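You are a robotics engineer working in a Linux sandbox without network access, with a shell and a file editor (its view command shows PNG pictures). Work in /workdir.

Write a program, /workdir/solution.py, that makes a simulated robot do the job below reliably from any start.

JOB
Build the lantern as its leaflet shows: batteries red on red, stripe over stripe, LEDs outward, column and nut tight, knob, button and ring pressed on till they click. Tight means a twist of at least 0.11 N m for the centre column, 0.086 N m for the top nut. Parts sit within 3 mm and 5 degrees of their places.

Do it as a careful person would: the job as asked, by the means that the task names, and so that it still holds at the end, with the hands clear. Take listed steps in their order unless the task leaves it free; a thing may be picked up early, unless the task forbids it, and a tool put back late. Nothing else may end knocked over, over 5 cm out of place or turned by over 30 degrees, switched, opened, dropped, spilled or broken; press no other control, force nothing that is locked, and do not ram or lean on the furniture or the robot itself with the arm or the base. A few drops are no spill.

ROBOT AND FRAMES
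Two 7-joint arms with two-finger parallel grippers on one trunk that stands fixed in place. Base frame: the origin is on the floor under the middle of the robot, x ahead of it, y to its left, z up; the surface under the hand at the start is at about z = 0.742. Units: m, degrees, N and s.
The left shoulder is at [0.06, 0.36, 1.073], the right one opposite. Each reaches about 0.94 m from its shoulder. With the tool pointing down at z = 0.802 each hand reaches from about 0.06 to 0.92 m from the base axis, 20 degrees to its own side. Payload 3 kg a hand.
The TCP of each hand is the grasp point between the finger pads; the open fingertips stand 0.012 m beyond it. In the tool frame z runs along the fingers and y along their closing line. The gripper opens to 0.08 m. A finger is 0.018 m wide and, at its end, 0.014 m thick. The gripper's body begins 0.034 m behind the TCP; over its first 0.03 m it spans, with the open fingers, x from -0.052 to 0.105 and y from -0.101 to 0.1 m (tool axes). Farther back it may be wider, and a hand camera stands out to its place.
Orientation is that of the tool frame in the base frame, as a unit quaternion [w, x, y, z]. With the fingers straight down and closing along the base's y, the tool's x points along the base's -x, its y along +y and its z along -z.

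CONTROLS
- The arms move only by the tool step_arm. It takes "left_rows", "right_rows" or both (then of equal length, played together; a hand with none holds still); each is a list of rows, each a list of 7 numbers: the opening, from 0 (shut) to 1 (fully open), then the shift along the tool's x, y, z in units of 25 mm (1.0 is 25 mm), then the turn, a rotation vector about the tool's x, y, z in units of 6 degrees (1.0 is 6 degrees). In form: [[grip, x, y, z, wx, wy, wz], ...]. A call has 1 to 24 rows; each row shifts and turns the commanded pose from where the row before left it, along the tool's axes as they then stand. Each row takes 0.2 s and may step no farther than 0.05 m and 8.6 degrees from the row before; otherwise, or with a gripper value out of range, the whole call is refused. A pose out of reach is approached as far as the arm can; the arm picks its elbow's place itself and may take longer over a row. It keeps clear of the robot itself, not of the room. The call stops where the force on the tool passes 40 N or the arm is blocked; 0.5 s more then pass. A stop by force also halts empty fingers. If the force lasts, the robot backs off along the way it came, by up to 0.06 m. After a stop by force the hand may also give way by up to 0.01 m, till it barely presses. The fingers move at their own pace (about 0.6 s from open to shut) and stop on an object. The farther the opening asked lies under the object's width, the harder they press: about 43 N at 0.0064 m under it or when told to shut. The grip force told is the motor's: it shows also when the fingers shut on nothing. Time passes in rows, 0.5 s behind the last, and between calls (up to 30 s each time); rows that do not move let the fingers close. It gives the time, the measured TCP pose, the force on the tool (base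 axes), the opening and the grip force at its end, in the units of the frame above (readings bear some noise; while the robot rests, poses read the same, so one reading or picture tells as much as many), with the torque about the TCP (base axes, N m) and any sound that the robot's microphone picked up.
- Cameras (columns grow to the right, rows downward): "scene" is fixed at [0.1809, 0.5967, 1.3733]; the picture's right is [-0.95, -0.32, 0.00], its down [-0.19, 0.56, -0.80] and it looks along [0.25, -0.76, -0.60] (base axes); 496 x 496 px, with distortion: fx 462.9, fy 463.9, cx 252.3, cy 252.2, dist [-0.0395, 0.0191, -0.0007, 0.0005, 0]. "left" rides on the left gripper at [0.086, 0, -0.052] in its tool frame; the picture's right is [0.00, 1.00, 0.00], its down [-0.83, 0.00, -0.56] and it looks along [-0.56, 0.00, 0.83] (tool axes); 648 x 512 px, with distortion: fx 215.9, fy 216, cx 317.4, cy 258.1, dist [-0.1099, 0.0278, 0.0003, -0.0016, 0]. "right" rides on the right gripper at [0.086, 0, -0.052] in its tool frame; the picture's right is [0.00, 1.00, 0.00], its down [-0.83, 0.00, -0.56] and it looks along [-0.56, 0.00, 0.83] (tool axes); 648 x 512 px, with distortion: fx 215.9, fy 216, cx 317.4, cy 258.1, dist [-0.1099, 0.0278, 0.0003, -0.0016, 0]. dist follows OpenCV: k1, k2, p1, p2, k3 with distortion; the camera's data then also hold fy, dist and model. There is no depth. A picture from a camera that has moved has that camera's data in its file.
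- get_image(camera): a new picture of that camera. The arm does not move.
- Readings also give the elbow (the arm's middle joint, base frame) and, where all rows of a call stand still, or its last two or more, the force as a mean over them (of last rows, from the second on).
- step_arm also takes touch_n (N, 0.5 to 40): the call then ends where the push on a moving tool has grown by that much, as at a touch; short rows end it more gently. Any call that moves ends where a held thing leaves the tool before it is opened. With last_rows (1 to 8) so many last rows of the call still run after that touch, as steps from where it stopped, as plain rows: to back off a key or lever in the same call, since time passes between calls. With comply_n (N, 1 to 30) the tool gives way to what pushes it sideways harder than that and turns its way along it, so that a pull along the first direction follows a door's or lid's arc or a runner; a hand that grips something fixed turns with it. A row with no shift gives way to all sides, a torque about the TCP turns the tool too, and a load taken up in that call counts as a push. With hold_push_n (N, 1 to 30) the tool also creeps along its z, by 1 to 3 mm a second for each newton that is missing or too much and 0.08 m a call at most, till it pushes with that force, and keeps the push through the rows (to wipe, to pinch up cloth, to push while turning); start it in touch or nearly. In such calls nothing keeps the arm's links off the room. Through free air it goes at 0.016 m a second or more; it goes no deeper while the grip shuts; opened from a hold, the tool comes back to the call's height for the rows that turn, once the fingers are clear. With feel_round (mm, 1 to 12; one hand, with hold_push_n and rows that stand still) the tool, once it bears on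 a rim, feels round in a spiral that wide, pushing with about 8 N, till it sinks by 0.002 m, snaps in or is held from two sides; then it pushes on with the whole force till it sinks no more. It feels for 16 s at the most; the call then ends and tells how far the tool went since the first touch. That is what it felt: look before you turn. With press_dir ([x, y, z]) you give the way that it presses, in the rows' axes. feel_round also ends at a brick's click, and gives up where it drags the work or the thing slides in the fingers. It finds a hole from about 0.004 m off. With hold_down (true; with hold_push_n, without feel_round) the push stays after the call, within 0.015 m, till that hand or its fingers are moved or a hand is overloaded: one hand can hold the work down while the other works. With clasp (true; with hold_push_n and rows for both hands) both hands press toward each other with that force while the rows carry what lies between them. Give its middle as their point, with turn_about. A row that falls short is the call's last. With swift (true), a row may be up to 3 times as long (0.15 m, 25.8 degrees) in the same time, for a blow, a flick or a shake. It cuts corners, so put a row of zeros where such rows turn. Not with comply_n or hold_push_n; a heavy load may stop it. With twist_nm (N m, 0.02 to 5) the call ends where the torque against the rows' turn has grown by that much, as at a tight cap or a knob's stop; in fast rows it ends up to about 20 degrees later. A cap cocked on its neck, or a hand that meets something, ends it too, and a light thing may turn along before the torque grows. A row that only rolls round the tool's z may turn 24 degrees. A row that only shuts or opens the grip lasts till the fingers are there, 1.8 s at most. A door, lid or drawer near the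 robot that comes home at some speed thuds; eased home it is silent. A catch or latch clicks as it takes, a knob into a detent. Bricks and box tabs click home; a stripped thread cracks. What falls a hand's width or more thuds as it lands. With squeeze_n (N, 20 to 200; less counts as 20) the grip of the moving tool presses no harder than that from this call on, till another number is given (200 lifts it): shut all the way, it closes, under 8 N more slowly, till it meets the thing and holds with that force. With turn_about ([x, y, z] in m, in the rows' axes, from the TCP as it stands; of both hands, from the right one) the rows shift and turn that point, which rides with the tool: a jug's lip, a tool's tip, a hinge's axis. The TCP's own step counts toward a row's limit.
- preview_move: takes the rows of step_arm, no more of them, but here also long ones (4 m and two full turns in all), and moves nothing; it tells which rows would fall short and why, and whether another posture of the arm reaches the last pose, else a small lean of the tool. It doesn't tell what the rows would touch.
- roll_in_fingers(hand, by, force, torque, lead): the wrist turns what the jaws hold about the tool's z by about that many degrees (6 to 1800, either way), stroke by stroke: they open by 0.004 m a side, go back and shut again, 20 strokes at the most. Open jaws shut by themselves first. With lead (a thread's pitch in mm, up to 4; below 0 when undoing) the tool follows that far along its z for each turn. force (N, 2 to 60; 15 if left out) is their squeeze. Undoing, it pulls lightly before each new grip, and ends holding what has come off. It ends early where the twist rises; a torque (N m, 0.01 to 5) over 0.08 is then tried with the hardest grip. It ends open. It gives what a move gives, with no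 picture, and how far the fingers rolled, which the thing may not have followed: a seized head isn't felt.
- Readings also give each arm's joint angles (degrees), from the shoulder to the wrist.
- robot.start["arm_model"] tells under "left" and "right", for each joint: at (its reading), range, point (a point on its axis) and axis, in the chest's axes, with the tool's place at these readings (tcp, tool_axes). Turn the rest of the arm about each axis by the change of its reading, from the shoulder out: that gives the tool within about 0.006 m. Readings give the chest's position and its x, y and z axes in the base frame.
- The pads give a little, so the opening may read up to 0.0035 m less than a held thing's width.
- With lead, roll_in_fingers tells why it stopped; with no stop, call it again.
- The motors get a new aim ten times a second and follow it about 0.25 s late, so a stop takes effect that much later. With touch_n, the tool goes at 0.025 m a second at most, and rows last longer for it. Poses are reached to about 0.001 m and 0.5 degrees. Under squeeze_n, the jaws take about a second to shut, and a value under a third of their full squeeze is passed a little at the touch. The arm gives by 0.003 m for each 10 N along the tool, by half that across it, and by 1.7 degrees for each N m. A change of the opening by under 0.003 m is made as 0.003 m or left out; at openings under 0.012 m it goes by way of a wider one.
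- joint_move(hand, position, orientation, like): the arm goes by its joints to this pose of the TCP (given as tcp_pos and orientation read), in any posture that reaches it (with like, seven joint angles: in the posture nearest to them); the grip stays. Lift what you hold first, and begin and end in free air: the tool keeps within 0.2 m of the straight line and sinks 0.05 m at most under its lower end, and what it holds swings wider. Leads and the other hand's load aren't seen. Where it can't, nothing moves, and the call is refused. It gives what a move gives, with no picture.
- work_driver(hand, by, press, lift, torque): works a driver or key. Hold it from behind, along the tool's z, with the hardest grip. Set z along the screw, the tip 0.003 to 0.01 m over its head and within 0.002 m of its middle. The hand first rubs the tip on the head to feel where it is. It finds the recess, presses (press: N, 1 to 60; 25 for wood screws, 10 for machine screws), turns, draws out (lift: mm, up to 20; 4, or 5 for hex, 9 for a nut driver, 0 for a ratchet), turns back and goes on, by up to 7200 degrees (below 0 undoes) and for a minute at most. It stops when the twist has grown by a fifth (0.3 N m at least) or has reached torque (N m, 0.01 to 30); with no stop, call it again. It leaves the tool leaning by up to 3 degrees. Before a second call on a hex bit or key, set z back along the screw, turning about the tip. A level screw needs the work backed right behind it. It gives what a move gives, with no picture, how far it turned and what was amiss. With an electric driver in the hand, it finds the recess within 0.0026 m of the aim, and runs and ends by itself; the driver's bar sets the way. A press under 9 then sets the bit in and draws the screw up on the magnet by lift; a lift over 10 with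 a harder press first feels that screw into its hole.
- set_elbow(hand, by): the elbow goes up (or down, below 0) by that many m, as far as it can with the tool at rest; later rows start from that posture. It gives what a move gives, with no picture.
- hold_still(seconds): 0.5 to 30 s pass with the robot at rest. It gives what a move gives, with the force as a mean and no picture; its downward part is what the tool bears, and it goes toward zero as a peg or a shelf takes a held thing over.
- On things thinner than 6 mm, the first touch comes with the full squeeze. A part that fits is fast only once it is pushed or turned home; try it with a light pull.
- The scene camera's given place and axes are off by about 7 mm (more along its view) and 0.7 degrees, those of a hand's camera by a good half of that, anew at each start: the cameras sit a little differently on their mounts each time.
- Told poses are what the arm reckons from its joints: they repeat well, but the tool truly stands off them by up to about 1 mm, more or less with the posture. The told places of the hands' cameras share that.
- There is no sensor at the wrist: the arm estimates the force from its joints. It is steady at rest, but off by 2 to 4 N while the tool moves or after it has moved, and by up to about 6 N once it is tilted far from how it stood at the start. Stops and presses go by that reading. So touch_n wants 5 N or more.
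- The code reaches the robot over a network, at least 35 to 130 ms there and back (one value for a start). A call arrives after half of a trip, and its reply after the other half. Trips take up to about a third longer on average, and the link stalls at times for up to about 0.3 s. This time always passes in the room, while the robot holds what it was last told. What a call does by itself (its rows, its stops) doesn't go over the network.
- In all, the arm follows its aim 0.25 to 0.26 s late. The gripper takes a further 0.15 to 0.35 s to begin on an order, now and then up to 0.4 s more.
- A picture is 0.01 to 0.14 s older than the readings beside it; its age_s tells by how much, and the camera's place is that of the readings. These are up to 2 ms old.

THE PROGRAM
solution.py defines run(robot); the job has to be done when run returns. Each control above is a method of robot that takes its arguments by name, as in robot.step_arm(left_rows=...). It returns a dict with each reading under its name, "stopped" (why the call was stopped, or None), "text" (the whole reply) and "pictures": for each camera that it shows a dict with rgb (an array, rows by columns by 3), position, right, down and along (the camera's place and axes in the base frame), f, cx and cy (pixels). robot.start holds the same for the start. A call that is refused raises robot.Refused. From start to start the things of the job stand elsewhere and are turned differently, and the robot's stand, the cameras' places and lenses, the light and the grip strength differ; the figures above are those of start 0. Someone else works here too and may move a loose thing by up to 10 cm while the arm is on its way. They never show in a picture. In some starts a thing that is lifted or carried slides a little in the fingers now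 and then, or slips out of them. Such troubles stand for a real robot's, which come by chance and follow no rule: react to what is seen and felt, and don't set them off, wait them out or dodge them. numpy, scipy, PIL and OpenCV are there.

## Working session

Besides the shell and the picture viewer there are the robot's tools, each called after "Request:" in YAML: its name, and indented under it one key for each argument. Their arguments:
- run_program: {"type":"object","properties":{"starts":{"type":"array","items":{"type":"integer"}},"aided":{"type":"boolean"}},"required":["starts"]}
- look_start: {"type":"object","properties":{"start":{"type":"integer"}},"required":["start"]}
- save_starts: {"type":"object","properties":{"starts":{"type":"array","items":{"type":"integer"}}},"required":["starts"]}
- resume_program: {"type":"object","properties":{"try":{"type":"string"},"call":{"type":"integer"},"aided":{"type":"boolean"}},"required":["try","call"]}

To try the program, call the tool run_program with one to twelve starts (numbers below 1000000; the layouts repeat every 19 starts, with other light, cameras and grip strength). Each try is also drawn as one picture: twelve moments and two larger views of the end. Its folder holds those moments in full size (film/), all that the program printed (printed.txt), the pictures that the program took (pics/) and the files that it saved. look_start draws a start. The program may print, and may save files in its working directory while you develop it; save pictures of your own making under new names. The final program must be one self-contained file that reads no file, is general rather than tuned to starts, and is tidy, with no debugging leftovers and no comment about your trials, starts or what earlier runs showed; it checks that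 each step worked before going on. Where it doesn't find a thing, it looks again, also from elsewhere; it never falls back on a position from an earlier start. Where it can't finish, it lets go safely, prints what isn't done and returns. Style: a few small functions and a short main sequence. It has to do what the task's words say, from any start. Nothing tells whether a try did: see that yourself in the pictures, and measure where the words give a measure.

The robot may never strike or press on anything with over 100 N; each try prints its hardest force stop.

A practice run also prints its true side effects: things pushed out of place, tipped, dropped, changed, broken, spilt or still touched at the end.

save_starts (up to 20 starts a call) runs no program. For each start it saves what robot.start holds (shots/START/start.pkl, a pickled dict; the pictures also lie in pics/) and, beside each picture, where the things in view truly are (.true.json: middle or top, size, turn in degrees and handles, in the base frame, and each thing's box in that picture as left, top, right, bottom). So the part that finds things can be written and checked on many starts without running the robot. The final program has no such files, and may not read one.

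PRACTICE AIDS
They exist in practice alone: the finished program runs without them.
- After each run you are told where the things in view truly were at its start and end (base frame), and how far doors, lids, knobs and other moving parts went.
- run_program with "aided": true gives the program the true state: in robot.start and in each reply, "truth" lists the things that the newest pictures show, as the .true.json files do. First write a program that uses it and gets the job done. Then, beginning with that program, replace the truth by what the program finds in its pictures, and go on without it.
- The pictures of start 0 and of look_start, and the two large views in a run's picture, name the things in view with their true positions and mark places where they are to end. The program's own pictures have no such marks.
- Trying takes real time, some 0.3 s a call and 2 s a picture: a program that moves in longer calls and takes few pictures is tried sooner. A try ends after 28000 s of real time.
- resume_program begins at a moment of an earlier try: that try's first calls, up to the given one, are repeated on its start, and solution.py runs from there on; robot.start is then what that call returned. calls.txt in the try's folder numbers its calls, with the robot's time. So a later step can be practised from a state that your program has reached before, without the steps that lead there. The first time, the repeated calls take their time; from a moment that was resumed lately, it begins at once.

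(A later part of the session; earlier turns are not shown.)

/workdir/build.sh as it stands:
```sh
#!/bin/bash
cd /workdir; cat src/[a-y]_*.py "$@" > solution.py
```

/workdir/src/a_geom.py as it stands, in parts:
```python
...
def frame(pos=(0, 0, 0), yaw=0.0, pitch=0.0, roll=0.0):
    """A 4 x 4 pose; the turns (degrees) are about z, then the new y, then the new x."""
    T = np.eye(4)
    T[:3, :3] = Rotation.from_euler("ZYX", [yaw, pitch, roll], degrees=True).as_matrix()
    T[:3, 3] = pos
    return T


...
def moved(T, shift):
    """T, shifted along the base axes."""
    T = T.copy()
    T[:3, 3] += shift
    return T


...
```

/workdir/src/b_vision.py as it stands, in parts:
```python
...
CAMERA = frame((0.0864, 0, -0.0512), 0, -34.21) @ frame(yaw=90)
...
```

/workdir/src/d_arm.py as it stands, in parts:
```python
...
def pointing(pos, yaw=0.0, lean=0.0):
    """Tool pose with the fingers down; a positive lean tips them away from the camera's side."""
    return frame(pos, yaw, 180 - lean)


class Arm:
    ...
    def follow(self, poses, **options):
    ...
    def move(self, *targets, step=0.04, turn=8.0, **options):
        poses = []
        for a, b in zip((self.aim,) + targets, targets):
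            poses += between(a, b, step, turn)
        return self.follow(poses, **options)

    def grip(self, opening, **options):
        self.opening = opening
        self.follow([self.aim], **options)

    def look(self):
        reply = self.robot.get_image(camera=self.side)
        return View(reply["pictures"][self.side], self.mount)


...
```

View /workdir/tmp/a.png

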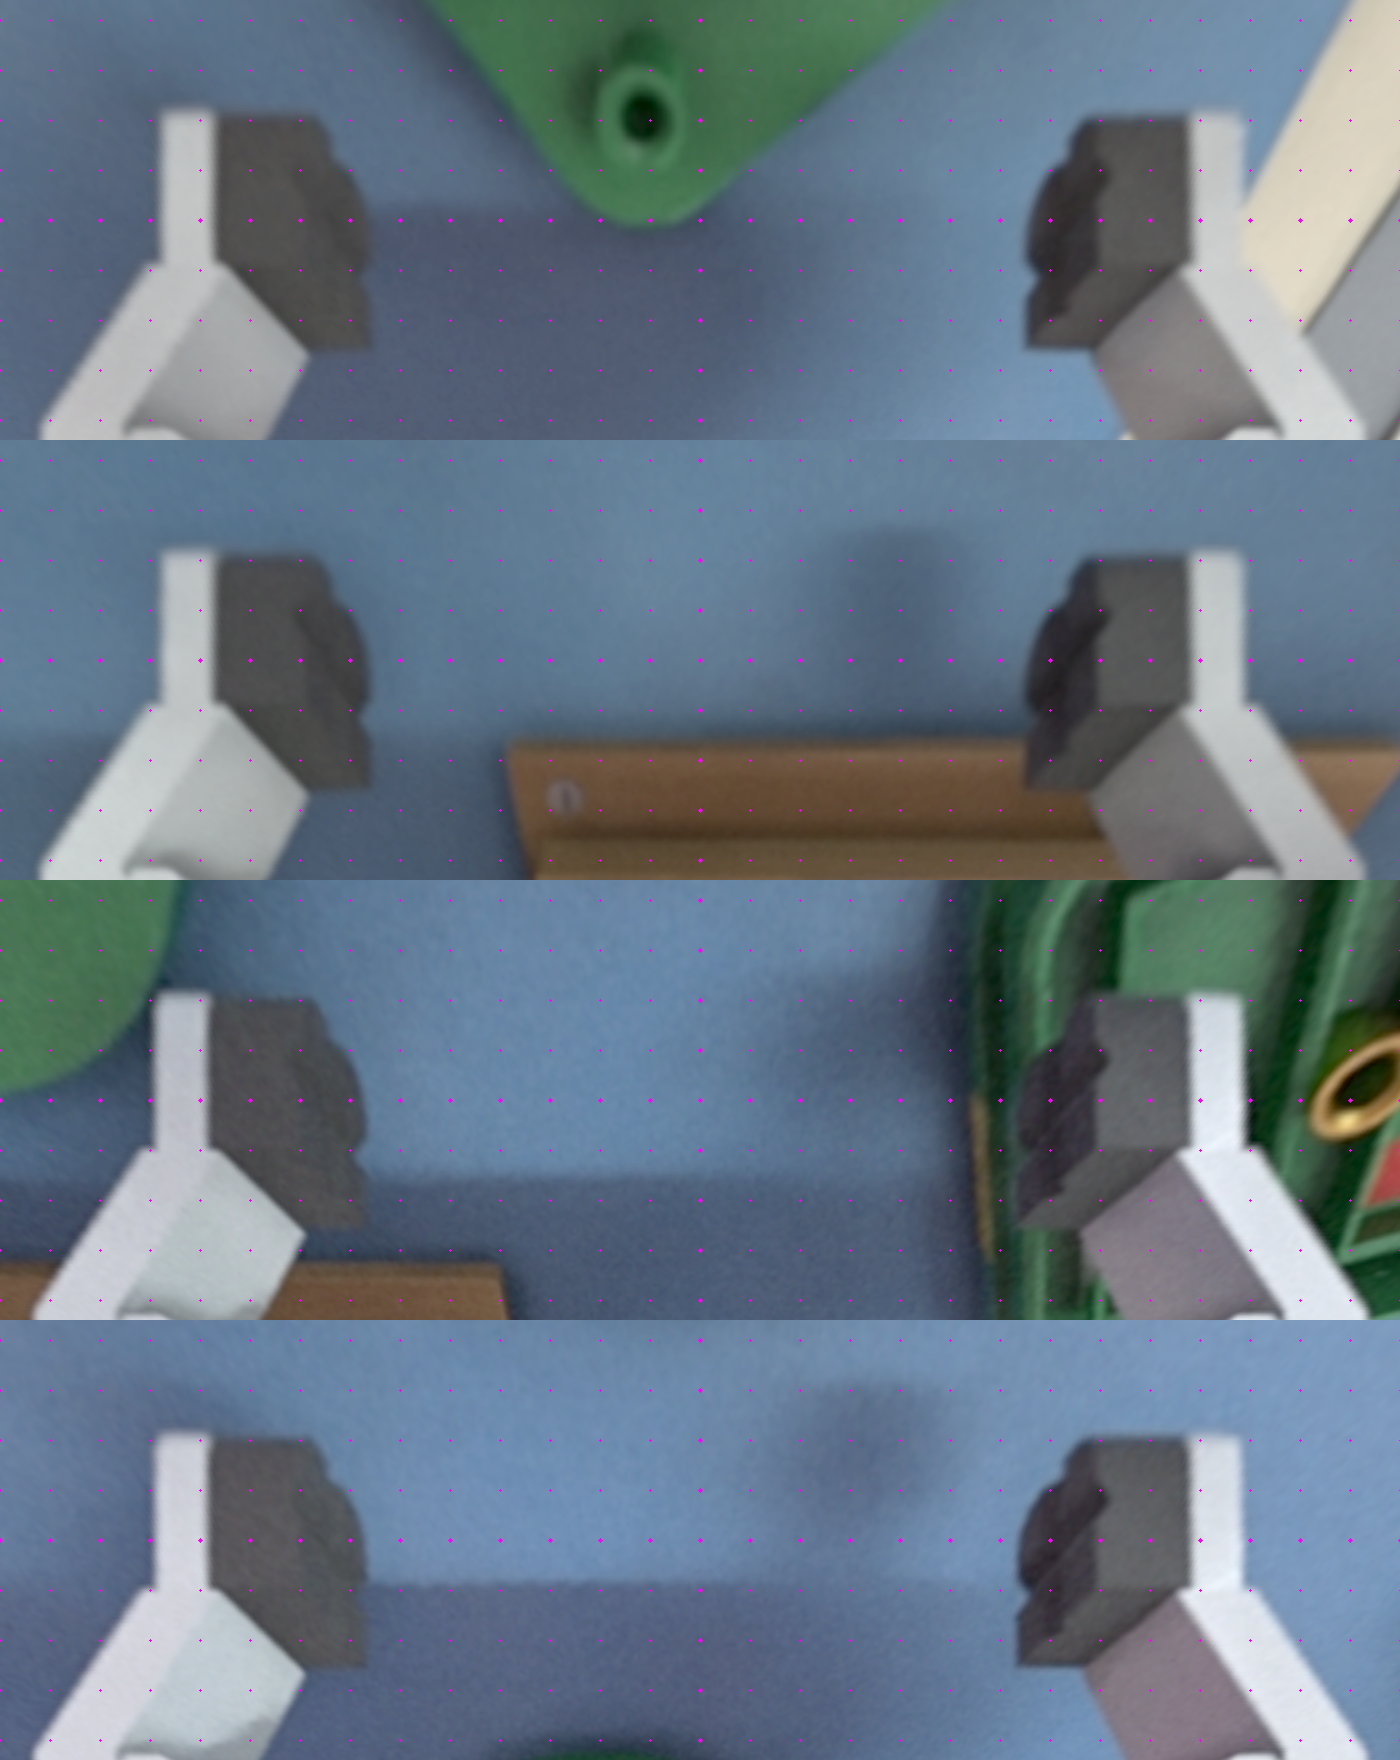

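View /workdir/tmp/b.png

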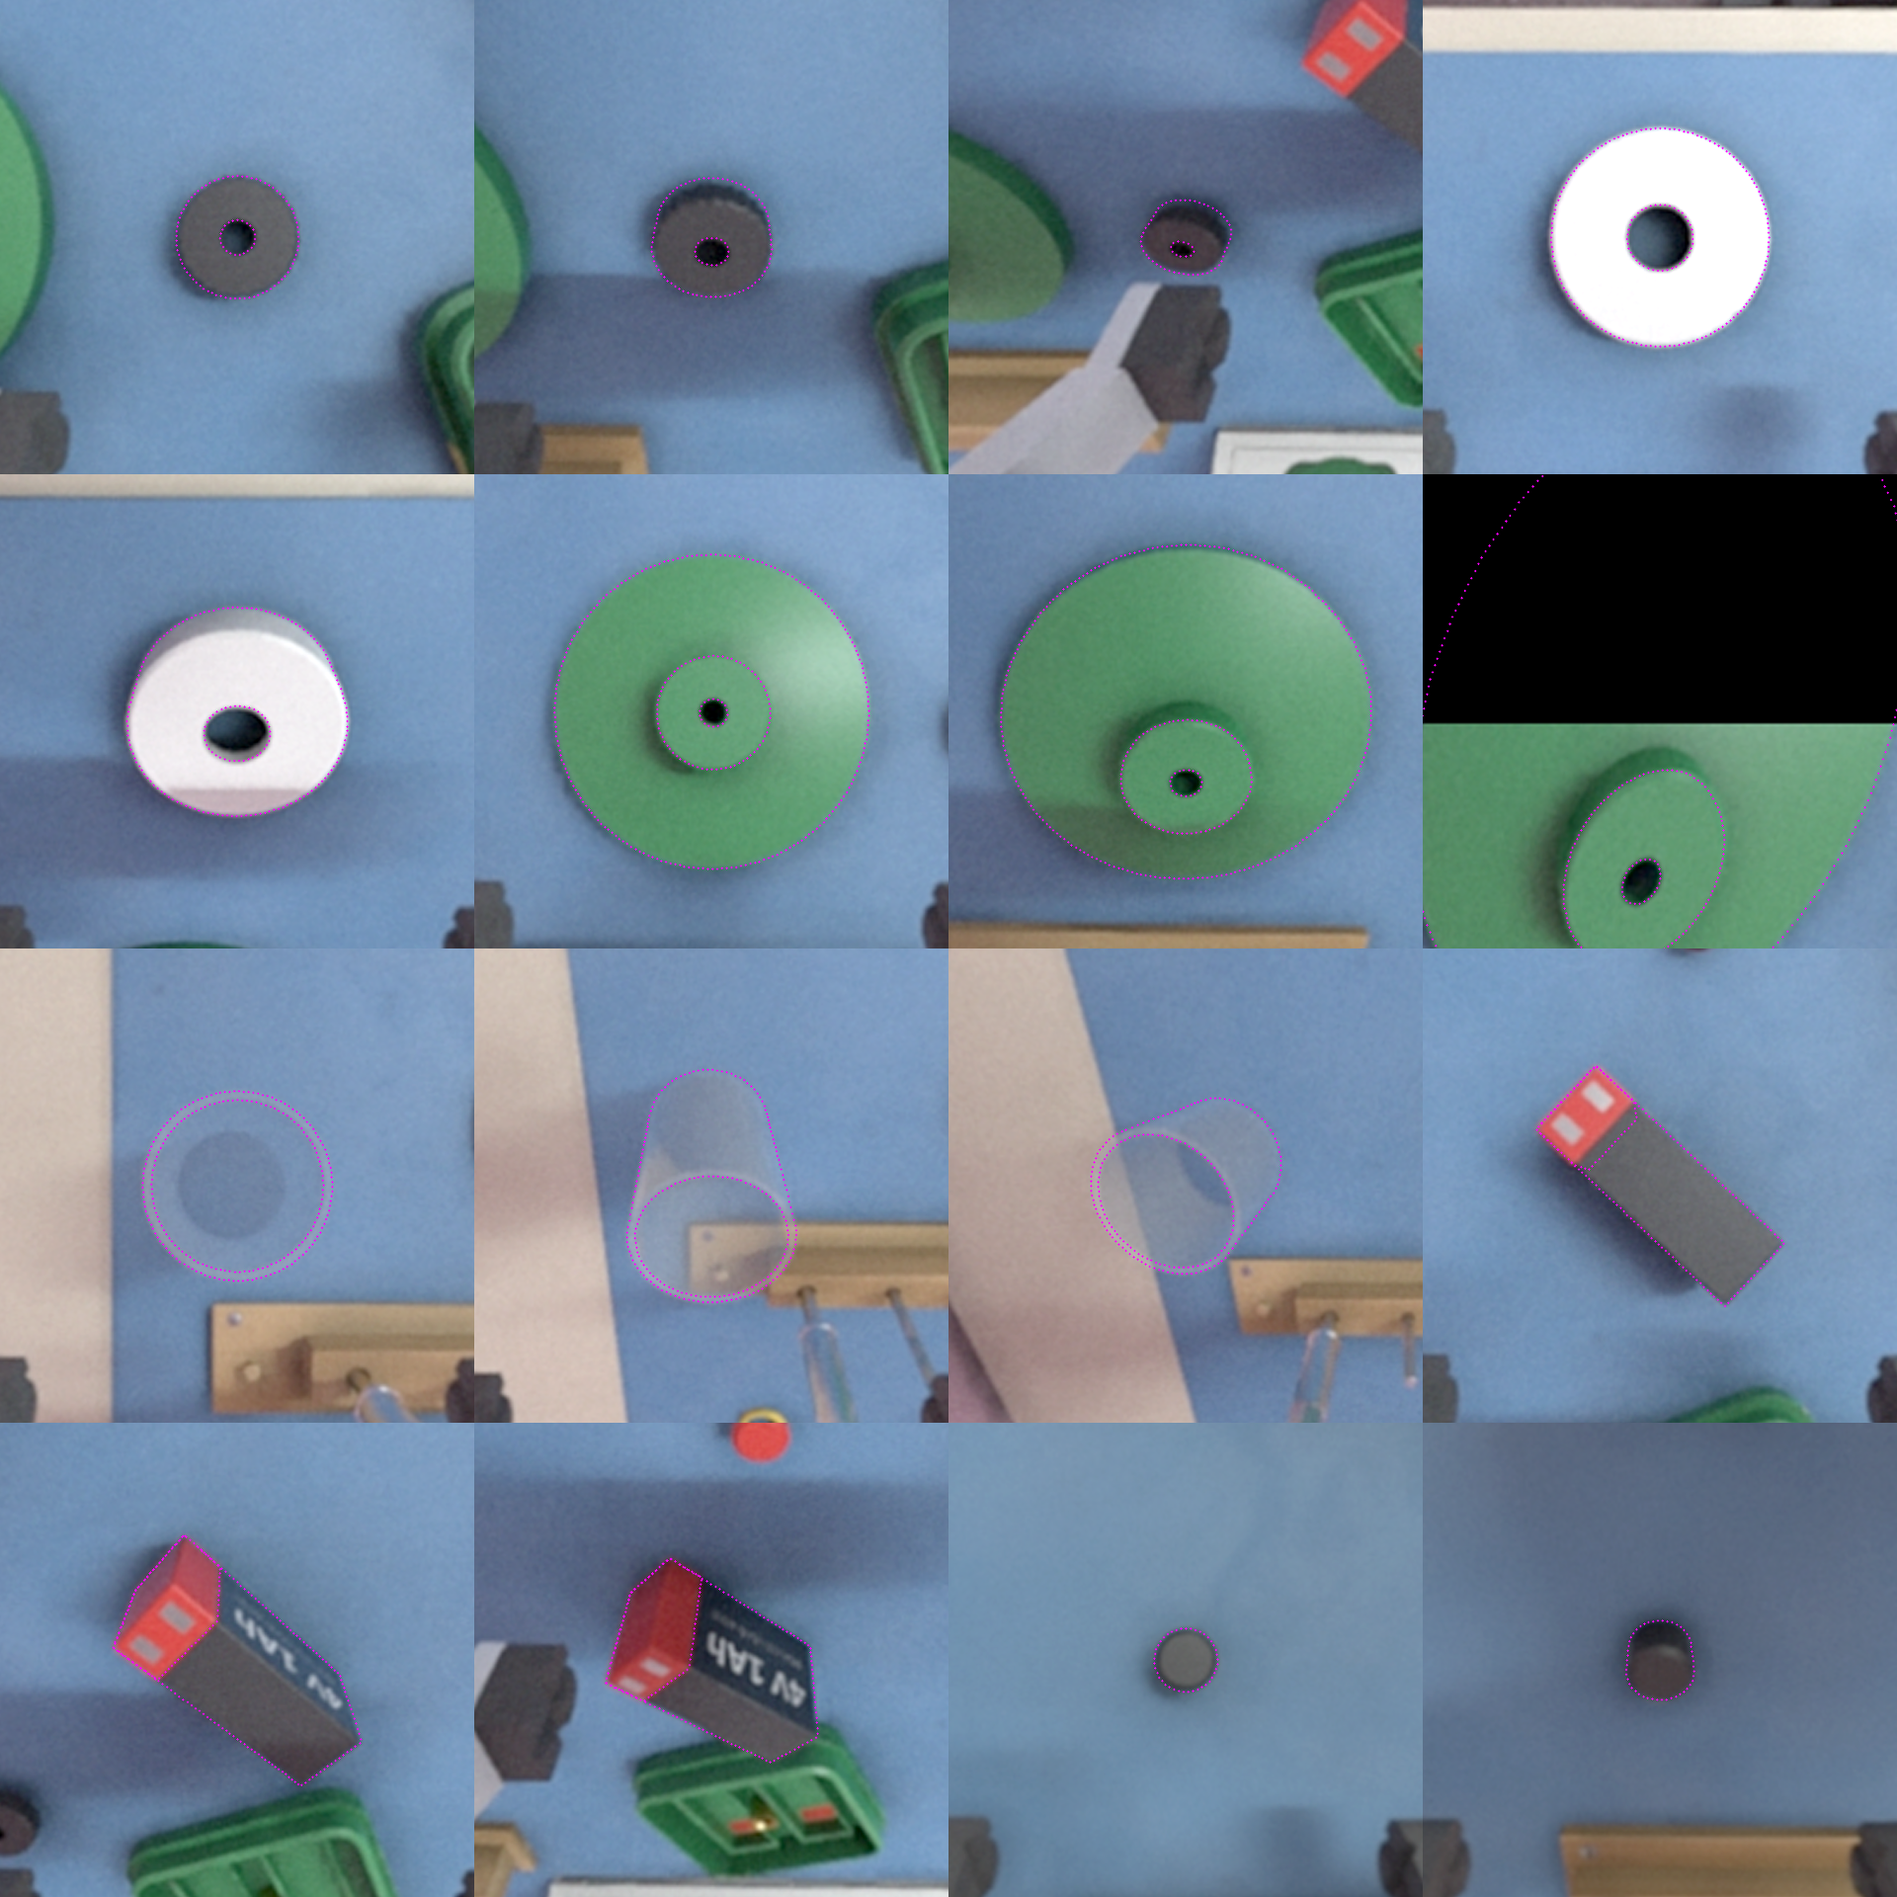

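```bash
cd /workdir; cat > logrobot.py <<'EOF'

import pickle as _pickle
class Logged:
    def __init__(self, robot):
        self._r = robot; self.start = robot.start; self.Refused = robot.Refused; self.n = 0
        self._f = open('log.pkl', 'wb')
        _pickle.dump(('start', {}, {k: v for k, v in robot.start.items() if k != 'pictures'}), self._f)
    def __getattr__(self, name):
        def call(**kw):
            rep = getattr(self._r, name)(**kw)
            self.n += 1
            _pickle.dump((name, kw, {k: v for k, v in rep.items() if k != 'pictures'}), self._f); self._f.flush()
            return rep
        return call
def say(A,*a):
    t=A.reply['text'].split('\n')
    extra=[l for l in t if not l.startswith(('t:','left_','right_','chest','left joints','right joints','stops so far'))]
    print('#%d'%getattr(A.robot,'n',0),*a, 'pos',np.round(A.pose[:3,3]*1000,1),'err',np.round((A.pose[:3,3]-A.aim[:3,3])*1000,1),'F',A.force,'T',A.torque,'w',A.width,A.reply[A.side+'_grasp_force'],'t',A.reply['t'],extra or '')
def truth(robot,name):
    return [frame((*t['centre'][:2],t['foot_top_z'][0]),t['yaw']) for t in robot.start['truth'] if t['name']==name]
def viewpose(target,yaw,lean,dist):
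    T=pointing((0,0,0),yaw,lean); C=T@CAMERA
    return moved(T,np.array(target)-C[:3,2]*dist-C[:3,3])
EOF
cat > exp5.py <<'EOF'
def run(robot):
    robot=Logged(robot)
    L, R = Arm(robot, 'left'), Arm(robot, 'right')
    D=truth(robot,'lantern deck')[0]; c=D[:3,3]+[0,0,0.05]
    park={'left':pointing((0.3,0.5,1.05)),'right':pointing((0.3,-0.45,1.05))}
    R.move(park['right'])
    def shot(A,T):
        A.move(T); A.follow([A.aim]*2); A.look()
    for A,s in ((L,-1),(R,1)):
        A.move(pointing((c[0],c[1],1.0)))
        T0=viewpose(c,0,0,0.17)
        for d in ((0,0,0),(0.04,0,0),(0,0.05,0),(-0.04,0,0),(0,-0.05,0),(0,0,0.05),(0,0,-0.03)):
            shot(A,moved(T0,d))
        for w in (0.04,0.01,0.08):
            A.grip(w); A.follow([A.aim]*2); A.look()
        for yaw in (-60,0,60,120,180):
            shot(A,pointing(c+[0,0,0.075],s*yaw))
        A.move(pointing(c+[0,0,0.075],s*90))
        shot(A,viewpose(c,0,-34,0.15))
        A.move(pointing((c[0],c[1],1.05)),park[A.side])
    rod=min(truth(robot,'guard rod'),key=lambda T:T[1,3])[:3,3]
    col=rod+[0,-0.042,0]
    shot(R,viewpose(col+[0,0,0.17],0,0,0.2))
    shot(R,viewpose(col+[0,0,0.13],0,20,0.17))
    shot(R,viewpose(col+[0,0,0.10],0,35,0.17))
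    R.move(viewpose(col+[0,0,0.17],0,0,0.2))
    shot(R,viewpose(col+[0,0,0.17],0,-34,0.16))
    shot(R,viewpose(col+[0,0,0.17],70,0,0.17))
    R.move(park['right'])
EOF
./build.sh logrobot.py exp5.py
```

```text
(no output)
```

Request:
run_program:
  starts: [7,13]
  aided: true

```text
start 7: the program ran to its end; ended at 135 s after 120 calls; force stops 0; side effects: none; picture: runs/008_start7/film.png
truly, at the start (base frame, m): lantern base middle [0.482, -0.254, 0.752], turned 3.0 degrees; battery middle [0.624, -0.018, 0.759], turned -82.0 degrees; battery middle [0.703, 0.173, 0.759], turned -28.0 degrees; lantern deck middle [0.489, -0.002, 0.768], turned -63.0 degrees; led board middle [0.591, 0.168, 0.783], turned -90.0 degrees; led board middle [0.589, 0.126, 0.783], turned -90.0 degrees; led board middle [0.589, 0.084, 0.783], turned -90.0 degrees; led board middle [0.589, 0.042, 0.783], turned -90.0 degrees; guard rod middle [0.615, -0.31, 0.794], turned -90.0 degrees; guard rod middle [0.615, -0.352, 0.794], turned -90.0 degrees; guard rod middle [0.615, -0.394, 0.794], turned -90.0 degrees; guard rod middle [0.615, -0.436, 0.794], turned -90.0 degrees; board retainer middle [0.364, -0.51, 0.749], turned -101.0 degrees; clear globe middle [0.717, -0.551, 0.788], turned 79.0 degrees; lantern hood middle [0.5, -0.482, 0.756], turned 111.0 degrees; dimmer knob middle [0.345, 0.119, 0.749], turned 142.0 degrees
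truly, at the end (base frame, m): lantern base middle [0.482, -0.254, 0.752], turned 3.0 degrees; battery middle [0.624, -0.018, 0.759], turned -82.0 degrees; battery middle [0.703, 0.173, 0.759], turned -28.0 degrees; lantern deck middle [0.489, -0.002, 0.768], turned -63.0 degrees; led board middle [0.591, 0.168, 0.783], turned -90.0 degrees; led board middle [0.589, 0.126, 0.783], turned -90.0 degrees; led board middle [0.589, 0.084, 0.783], turned -90.0 degrees; led board middle [0.589, 0.042, 0.783], turned -90.0 degrees; guard rod middle [0.615, -0.31, 0.794], turned -90.0 degrees; guard rod middle [0.615, -0.352, 0.794], turned -90.0 degrees; guard rod middle [0.615, -0.394, 0.794], turned -90.0 degrees; guard rod middle [0.615, -0.436, 0.794], turned -90.0 degrees; board retainer middle [0.364, -0.51, 0.749], turned -101.0 degrees; clear globe middle [0.717, -0.551, 0.788], turned 79.0 degrees; lantern hood middle [0.5, -0.482, 0.756], turned 111.0 degrees; dimmer knob middle [0.345, 0.119, 0.749], turned 142.0 degrees

start 13: the program ran to its end; ended at 131 s after 120 calls; force stops 0; side effects: none; picture: runs/008_start13/film.png
truly, at the start (base frame, m): lantern base middle [0.58, -0.054, 0.752], turned 89.0 degrees; battery middle [0.565, 0.155, 0.759], turned 63.0 degrees; battery middle [0.552, 0.065, 0.759], turned 151.0 degrees; lantern deck middle [0.436, 0.031, 0.768], turned 163.0 degrees; led board middle [0.641, 0.268, 0.783], turned -90.0 degrees; led board middle [0.639, 0.226, 0.783], turned -90.0 degrees; led board middle [0.639, 0.184, 0.783], turned -90.0 degrees; led board middle [0.639, 0.142, 0.783], turned -90.0 degrees; guard rod middle [0.665, -0.21, 0.794], turned -90.0 degrees; guard rod middle [0.665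, -0.252, 0.794], turned -90.0 degrees; guard rod middle [0.665, -0.294, 0.794], turned -90.0 degrees; guard rod middle [0.665, -0.336, 0.794], turned -90.0 degrees; board retainer middle [0.708, -0.115, 0.749], turned 86.0 degrees; clear globe middle [0.419, -0.155, 0.788], turned -64.0 degrees; lantern hood middle [0.575, -0.303, 0.756], turned -97.0 degrees; dimmer knob middle [0.617, 0.024, 0.749], turned 102.0 degrees
truly, at the end (base frame, m): lantern base middle [0.58, -0.054, 0.752], turned 89.0 degrees; battery middle [0.565, 0.155, 0.759], turned 63.0 degrees; battery middle [0.552, 0.065, 0.759], turned 151.0 degrees; lantern deck middle [0.436, 0.031, 0.768], turned 163.0 degrees; led board middle [0.641, 0.268, 0.783], turned -90.0 degrees; led board middle [0.639, 0.226, 0.783], turned -90.0 degrees; led board middle [0.639, 0.184, 0.783], turned -90.0 degrees; led board middle [0.639, 0.142, 0.783], turned -90.0 degrees; guard rod middle [0.665, -0.294, 0.794], turned -90.0 degrees; guard rod middle [0.665, -0.336, 0.794], turned -90.0 degrees; board retainer middle [0.708, -0.115, 0.749], turned 86.0 degrees; clear globe middle [0.419, -0.155, 0.788], turned -64.0 degrees; lantern hood middle [0.575, -0.303, 0.756], turned -97.0 degrees; dimmer knob middle [0.617, 0.024, 0.749], turned 102.0 degrees; switch button middle [0.673, 0.147, 0.749], turned 147.0 degrees; centre column middle [0.665, -0.382, 0.836], turned -90.0 degrees
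```

```bash
cd /workdir && ls && ls runs && cat build.sh && wc -l src/* && cat src/a_geom.py src/b_vision.py src/d_arm.py
```

```text
ba.py
build.sh
cam.py
dev.py
exp1.py
exp2.py
exp3.py
exp4.py
exp5.py
lib0.py
logrobot.py
meas1.py
meas2.py
mont.py
ortho.py
pics
runs
shots
solution.py
src
start0
tmp
002_start1
003_start0
004_start0
005_start0
006_start0
007_start0
008_start13
008_start7
#!/bin/bash
cd /workdir; cat src/[a-y]_*.py "$@" > solution.py
  62 src/a_geom.py
 112 src/b_vision.py
  64 src/d_arm.py
 238 total
import time

import cv2
import numpy as np
from scipy import ndimage
from scipy.spatial.transform import Rotation

MM = 0.001


# ---------------------------------------------------------------- frames

def frame(pos=(0, 0, 0), yaw=0.0, pitch=0.0, roll=0.0):
    """A 4 x 4 pose; the turns (degrees) are about z, then the new y, then the new x."""
    T = np.eye(4)
    T[:3, :3] = Rotation.from_euler("ZYX", [yaw, pitch, roll], degrees=True).as_matrix()
    T[:3, 3] = pos
    return T


def twist(x):
    """The pose for a small shift x[:3] and a rotation vector x[3:]."""
    T = np.eye(4)
    T[:3, :3] = cv2.Rodrigues(np.array(x[3:6], float))[0]
    T[:3, 3] = x[:3]
    return T


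def inv(T):
    return np.linalg.inv(T)


def apply(T, points):
    return np.asarray(points) @ T[:3, :3].T + T[:3, 3]


def moved(T, shift):
    """T, shifted along the base axes."""
    T = T.copy()
    T[:3, 3] += shift
    return T


def raised(T, height):
    return moved(T, (0, 0, height))


def yaw_of(T):
    return np.degrees(np.arctan2(T[1, 0], T[0, 0]))


def tilt_of(T):
    return np.degrees(np.arccos(np.clip(T[2, 2], -1, 1)))


def wrap(angle, period=360.0):
    return (angle + period / 2) % period - period / 2


def norm(v):
    return np.linalg.norm(v, axis=-1)


# ---------------------------------------------------------------- pictures and outline fitting

CAMERA = frame((0.0864, 0, -0.0512), 0, -34.21) @ frame(yaw=90)
LIGHT, DARK = np.array([.8, .2, 0]), np.array([-.3, -.3, -.4])
GREEN, RED, WARM = np.array([0, 1., -1.]), np.array([1., -1., 0]), np.array([1., 0, -1.])


class View:
    """One picture, freed of lens distortion, with the tool pose at which it was taken."""

    def __init__(self, picture, mount):
        self.K = np.array([[picture["f"], 0, picture["cx"]], [0, picture["fy"], picture["cy"]], [0, 0, 1]])
        size = picture["rgb"].shape[1::-1]
        maps = cv2.initUndistortRectifyMap(self.K, np.array(picture["dist"], float), None, self.K, size, cv2.CV_32FC1)
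        self.rgb = cv2.remap(picture["rgb"].astype(np.float32), *maps, cv2.INTER_CUBIC)
        told = np.eye(4)
        told[:3, :3] = Rotation.from_matrix(np.array([picture[k] for k in ("right", "down", "along")]).T).as_matrix()
        told[:3, 3] = picture["position"]
        self.tool = told @ inv(CAMERA)
        self.mount = mount

    @property
    def camera(self):
        return self.tool @ self.mount

    def pixels(self, points):
        """Pixels of points that are given in the camera's frame."""
        return points[..., :2] / np.maximum(points[..., 2:], 1e-4) * self.K.diagonal()[:2] + self.K[:2, 2]

    def project(self, points):
        return self.pixels(apply(inv(self.camera), points))

    def sample(self, uv):
        uv = uv.astype(np.float32)
        return cv2.remap(self.rgb, uv[..., 0], uv[..., 1], cv2.INTER_CUBIC)


def cylinder(radius, z0, z1=None, x=0.0, y=0.0):
    """Corner points of an upright cylinder, or of a disc; sizes in mm."""
    a = np.linspace(0, 2 * np.pi, 40, endpoint=False)
    rims = [np.c_[x + radius * np.cos(a), y + radius * np.sin(a), np.full(40, z)] for z in (z0, z1) if z is not None]
    return np.vstack(rims) * MM


def block(sx, sy, z0, z1=None, x=0.0, y=0.0, corner=0.0):
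    """Corner points of a block with rounded upright edges, or of a flat patch; sizes in mm."""
    a = np.radians(np.concatenate([90 * k + np.linspace(0, 90, 7 if corner else 1) for k in range(4)]))
    signs = np.repeat([[1, 1], [-1, 1], [-1, -1], [1, -1]], len(a) // 4, axis=0)
    xy = signs * [sx / 2 - corner, sy / 2 - corner] + corner * np.c_[np.cos(a), np.sin(a)] + [x, y]
    return np.vstack([np.c_[xy, np.full(len(xy), z)] for z in (z0, z1) if z is not None]) * MM


def outline(view, corners, to_camera, spacing=2.0):
    """Points along the outline of a convex piece, their pixels, and the outward normals there."""
    uv = view.pixels(apply(to_camera, corners))
    a = cv2.convexHull(uv.astype(np.float32), returnPoints=False).ravel()
    b = np.roll(a, -1)
    length = norm(uv[b] - uv[a]) + 1e-9
    ends = np.cumsum(length)
    count = int(np.clip(ends[-1] / spacing, 12, 250))
    at = (np.arange(count) + 0.5) * ends[-1] / count
    k = np.searchsorted(ends, at)
    t = ((ends[k] - at) / length[k])[:, None]
    points = t * corners[a[k]] + (1 - t) * corners[b[k]]
    along = (uv[b[k]] - uv[a[k]]) / length[k, None]
    return points, view.pixels(apply(to_camera, points)), np.c_[along[:, 1], -along[:, 0]]


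def find_edges(view, pieces, to_camera, reach):
    """Looks across each outline for the step in its colour: model points, edge pixels, normals, step sizes."""
    steps = np.arange(-reach - 1.5, reach + 1.51, 0.5)
    found = []
    for corners, colour in pieces:
        points, uv, normal = outline(view, corners, to_camera)
        profile = view.sample(uv[:, None] + steps[None, :, None] * normal[:, None])
        slope = -ndimage.gaussian_filter1d(profile, 1.5, axis=1, order=1, mode="nearest") * 2
        slope = slope @ colour if colour is not None else norm(slope)
        k = np.argmax(slope[:, 2:-2] * (1 - 0.4 * (steps[2:-2] / (reach + 1)) ** 2), axis=1) + 2
        rows = np.arange(len(k))
        k = k - 1 + np.argmax([slope[rows, k + d] for d in (-1, 0, 1)], axis=0)
        before, peak, after = (slope[rows, k + d] for d in (-1, 0, 1))
        offset = steps[k] + 0.25 * (before - after) / np.minimum(before - 2 * peak + after, -1e-6)
        strength = np.where((peak >= before) & (peak >= after), peak, 0)
        found.append((points, uv + np.clip(offset, -99, 99)[:, None] * normal, normal, strength))
    return [np.concatenate(column) for column in zip(*found)]


def fit(views, pieces, to_camera, spread, reaches=(8, 4, 2.5, 2), weakest=2.5):
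    """Fits the parameters of to_camera(view, x), starting from zero, so that outlines lie on edges.

    Returns them with the share of the outline that is matched.
    """
    spread = np.array(spread, float)
    x = np.zeros(len(spread))
    for reach in reaches:
        edges = [find_edges(v, pieces, to_camera(v, x * spread), reach) for v in views]
        trust = np.clip(np.concatenate([e[3] for e in edges]) / weakest - 0.5, 0, 1.5) / 1.5

        def misfit(x):
            return np.concatenate([((v.pixels(apply(to_camera(v, x * spread), p)) - uv) * n).sum(1)
                                   for v, (p, uv, n, _) in zip(views, edges)])

        r = misfit(x)
        J = np.array([(misfit(x + 0.01 * e) - r) / 0.01 for e in np.eye(len(x))]).T
        step = np.zeros(len(x))
        for scale in np.geomspace(reach, max(reach / 4, 0.5), 6):
            weight = trust / (1 + ((r + J @ step) / scale) ** 2) ** 2
            step = -np.linalg.solve(J.T @ (J * weight[:, None]) + np.eye(len(x)), J.T @ (weight * r) + x)
        x = x + step
    return x * spread, float(np.mean(trust * (np.abs(misfit(x)) < 1.2)))


# ---------------------------------------------------------------- arms

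def pointing(pos, yaw=0.0, lean=0.0):
    """Tool pose with the fingers down; a positive lean tips them away from the camera's side."""
    return frame(pos, yaw, 180 - lean)


class Arm:
    def __init__(self, robot, side):
        self.robot, self.side = robot, side
        self.mount = CAMERA
        self.opening = 0.08
        self.read(robot.start)
        self.aim = self.pose

    def read(self, reply):
        self.reply = reply
        w, x, y, z = reply[self.side + "_orientation"]
        self.pose = frame(reply[self.side + "_tcp_pos"])
        self.pose[:3, :3] = Rotation.from_quat([x, y, z, w]).as_matrix()
        self.force = np.array(reply[self.side + "_force"], float)
        self.torque = np.array(reply[self.side + "_torque"], float)
        self.width = reply[self.side + "_gripper_width"]
        self.joints = np.array(reply[self.side + "_joint angles"], float)
        return reply

    def row(self, a, b):
        d = inv(a) @ b
        turn = Rotation.from_matrix(d[:3, :3]).as_rotvec(degrees=True)
        return [float(v) for v in (self.opening / 0.08, *d[:3, 3] / 0.025, *turn / 6)]

    def follow(self, poses, **options):
        for i in range(0, len(poses), 24):
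            part = poses[i:i + 24]
            rows = [self.row(a, b) for a, b in zip([self.aim] + part, part)]
            reply = self.read(self.robot.step_arm(**{self.side + "_rows": rows}, **options))
            self.aim = self.pose if reply["stopped"] or "hold_push_n" in options else part[-1]
            if reply["stopped"]:
                return False
        return True

    def move(self, *targets, step=0.04, turn=8.0, **options):
        poses = []
        for a, b in zip((self.aim,) + targets, targets):
            poses += between(a, b, step, turn)
        return self.follow(poses, **options)

    def grip(self, opening, **options):
        self.opening = opening
        self.follow([self.aim], **options)

    def look(self):
        reply = self.robot.get_image(camera=self.side)
        return View(reply["pictures"][self.side], self.mount)


def between(a, b, step, turn):
    """Poses on the straight way from a to b, without a."""
    rotation = Rotation.from_matrix(a[:3, :3].T @ b[:3, :3]).as_rotvec()
    shift = b[:3, 3] - a[:3, 3]
    count = max(1, int(np.ceil(max(norm(shift) / step, np.degrees(norm(rotation)) / turn))))
    return [moved(a @ twist([0, 0, 0, *rotation * t]), shift * t) for t in np.arange(1, count + 1) / count]
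```

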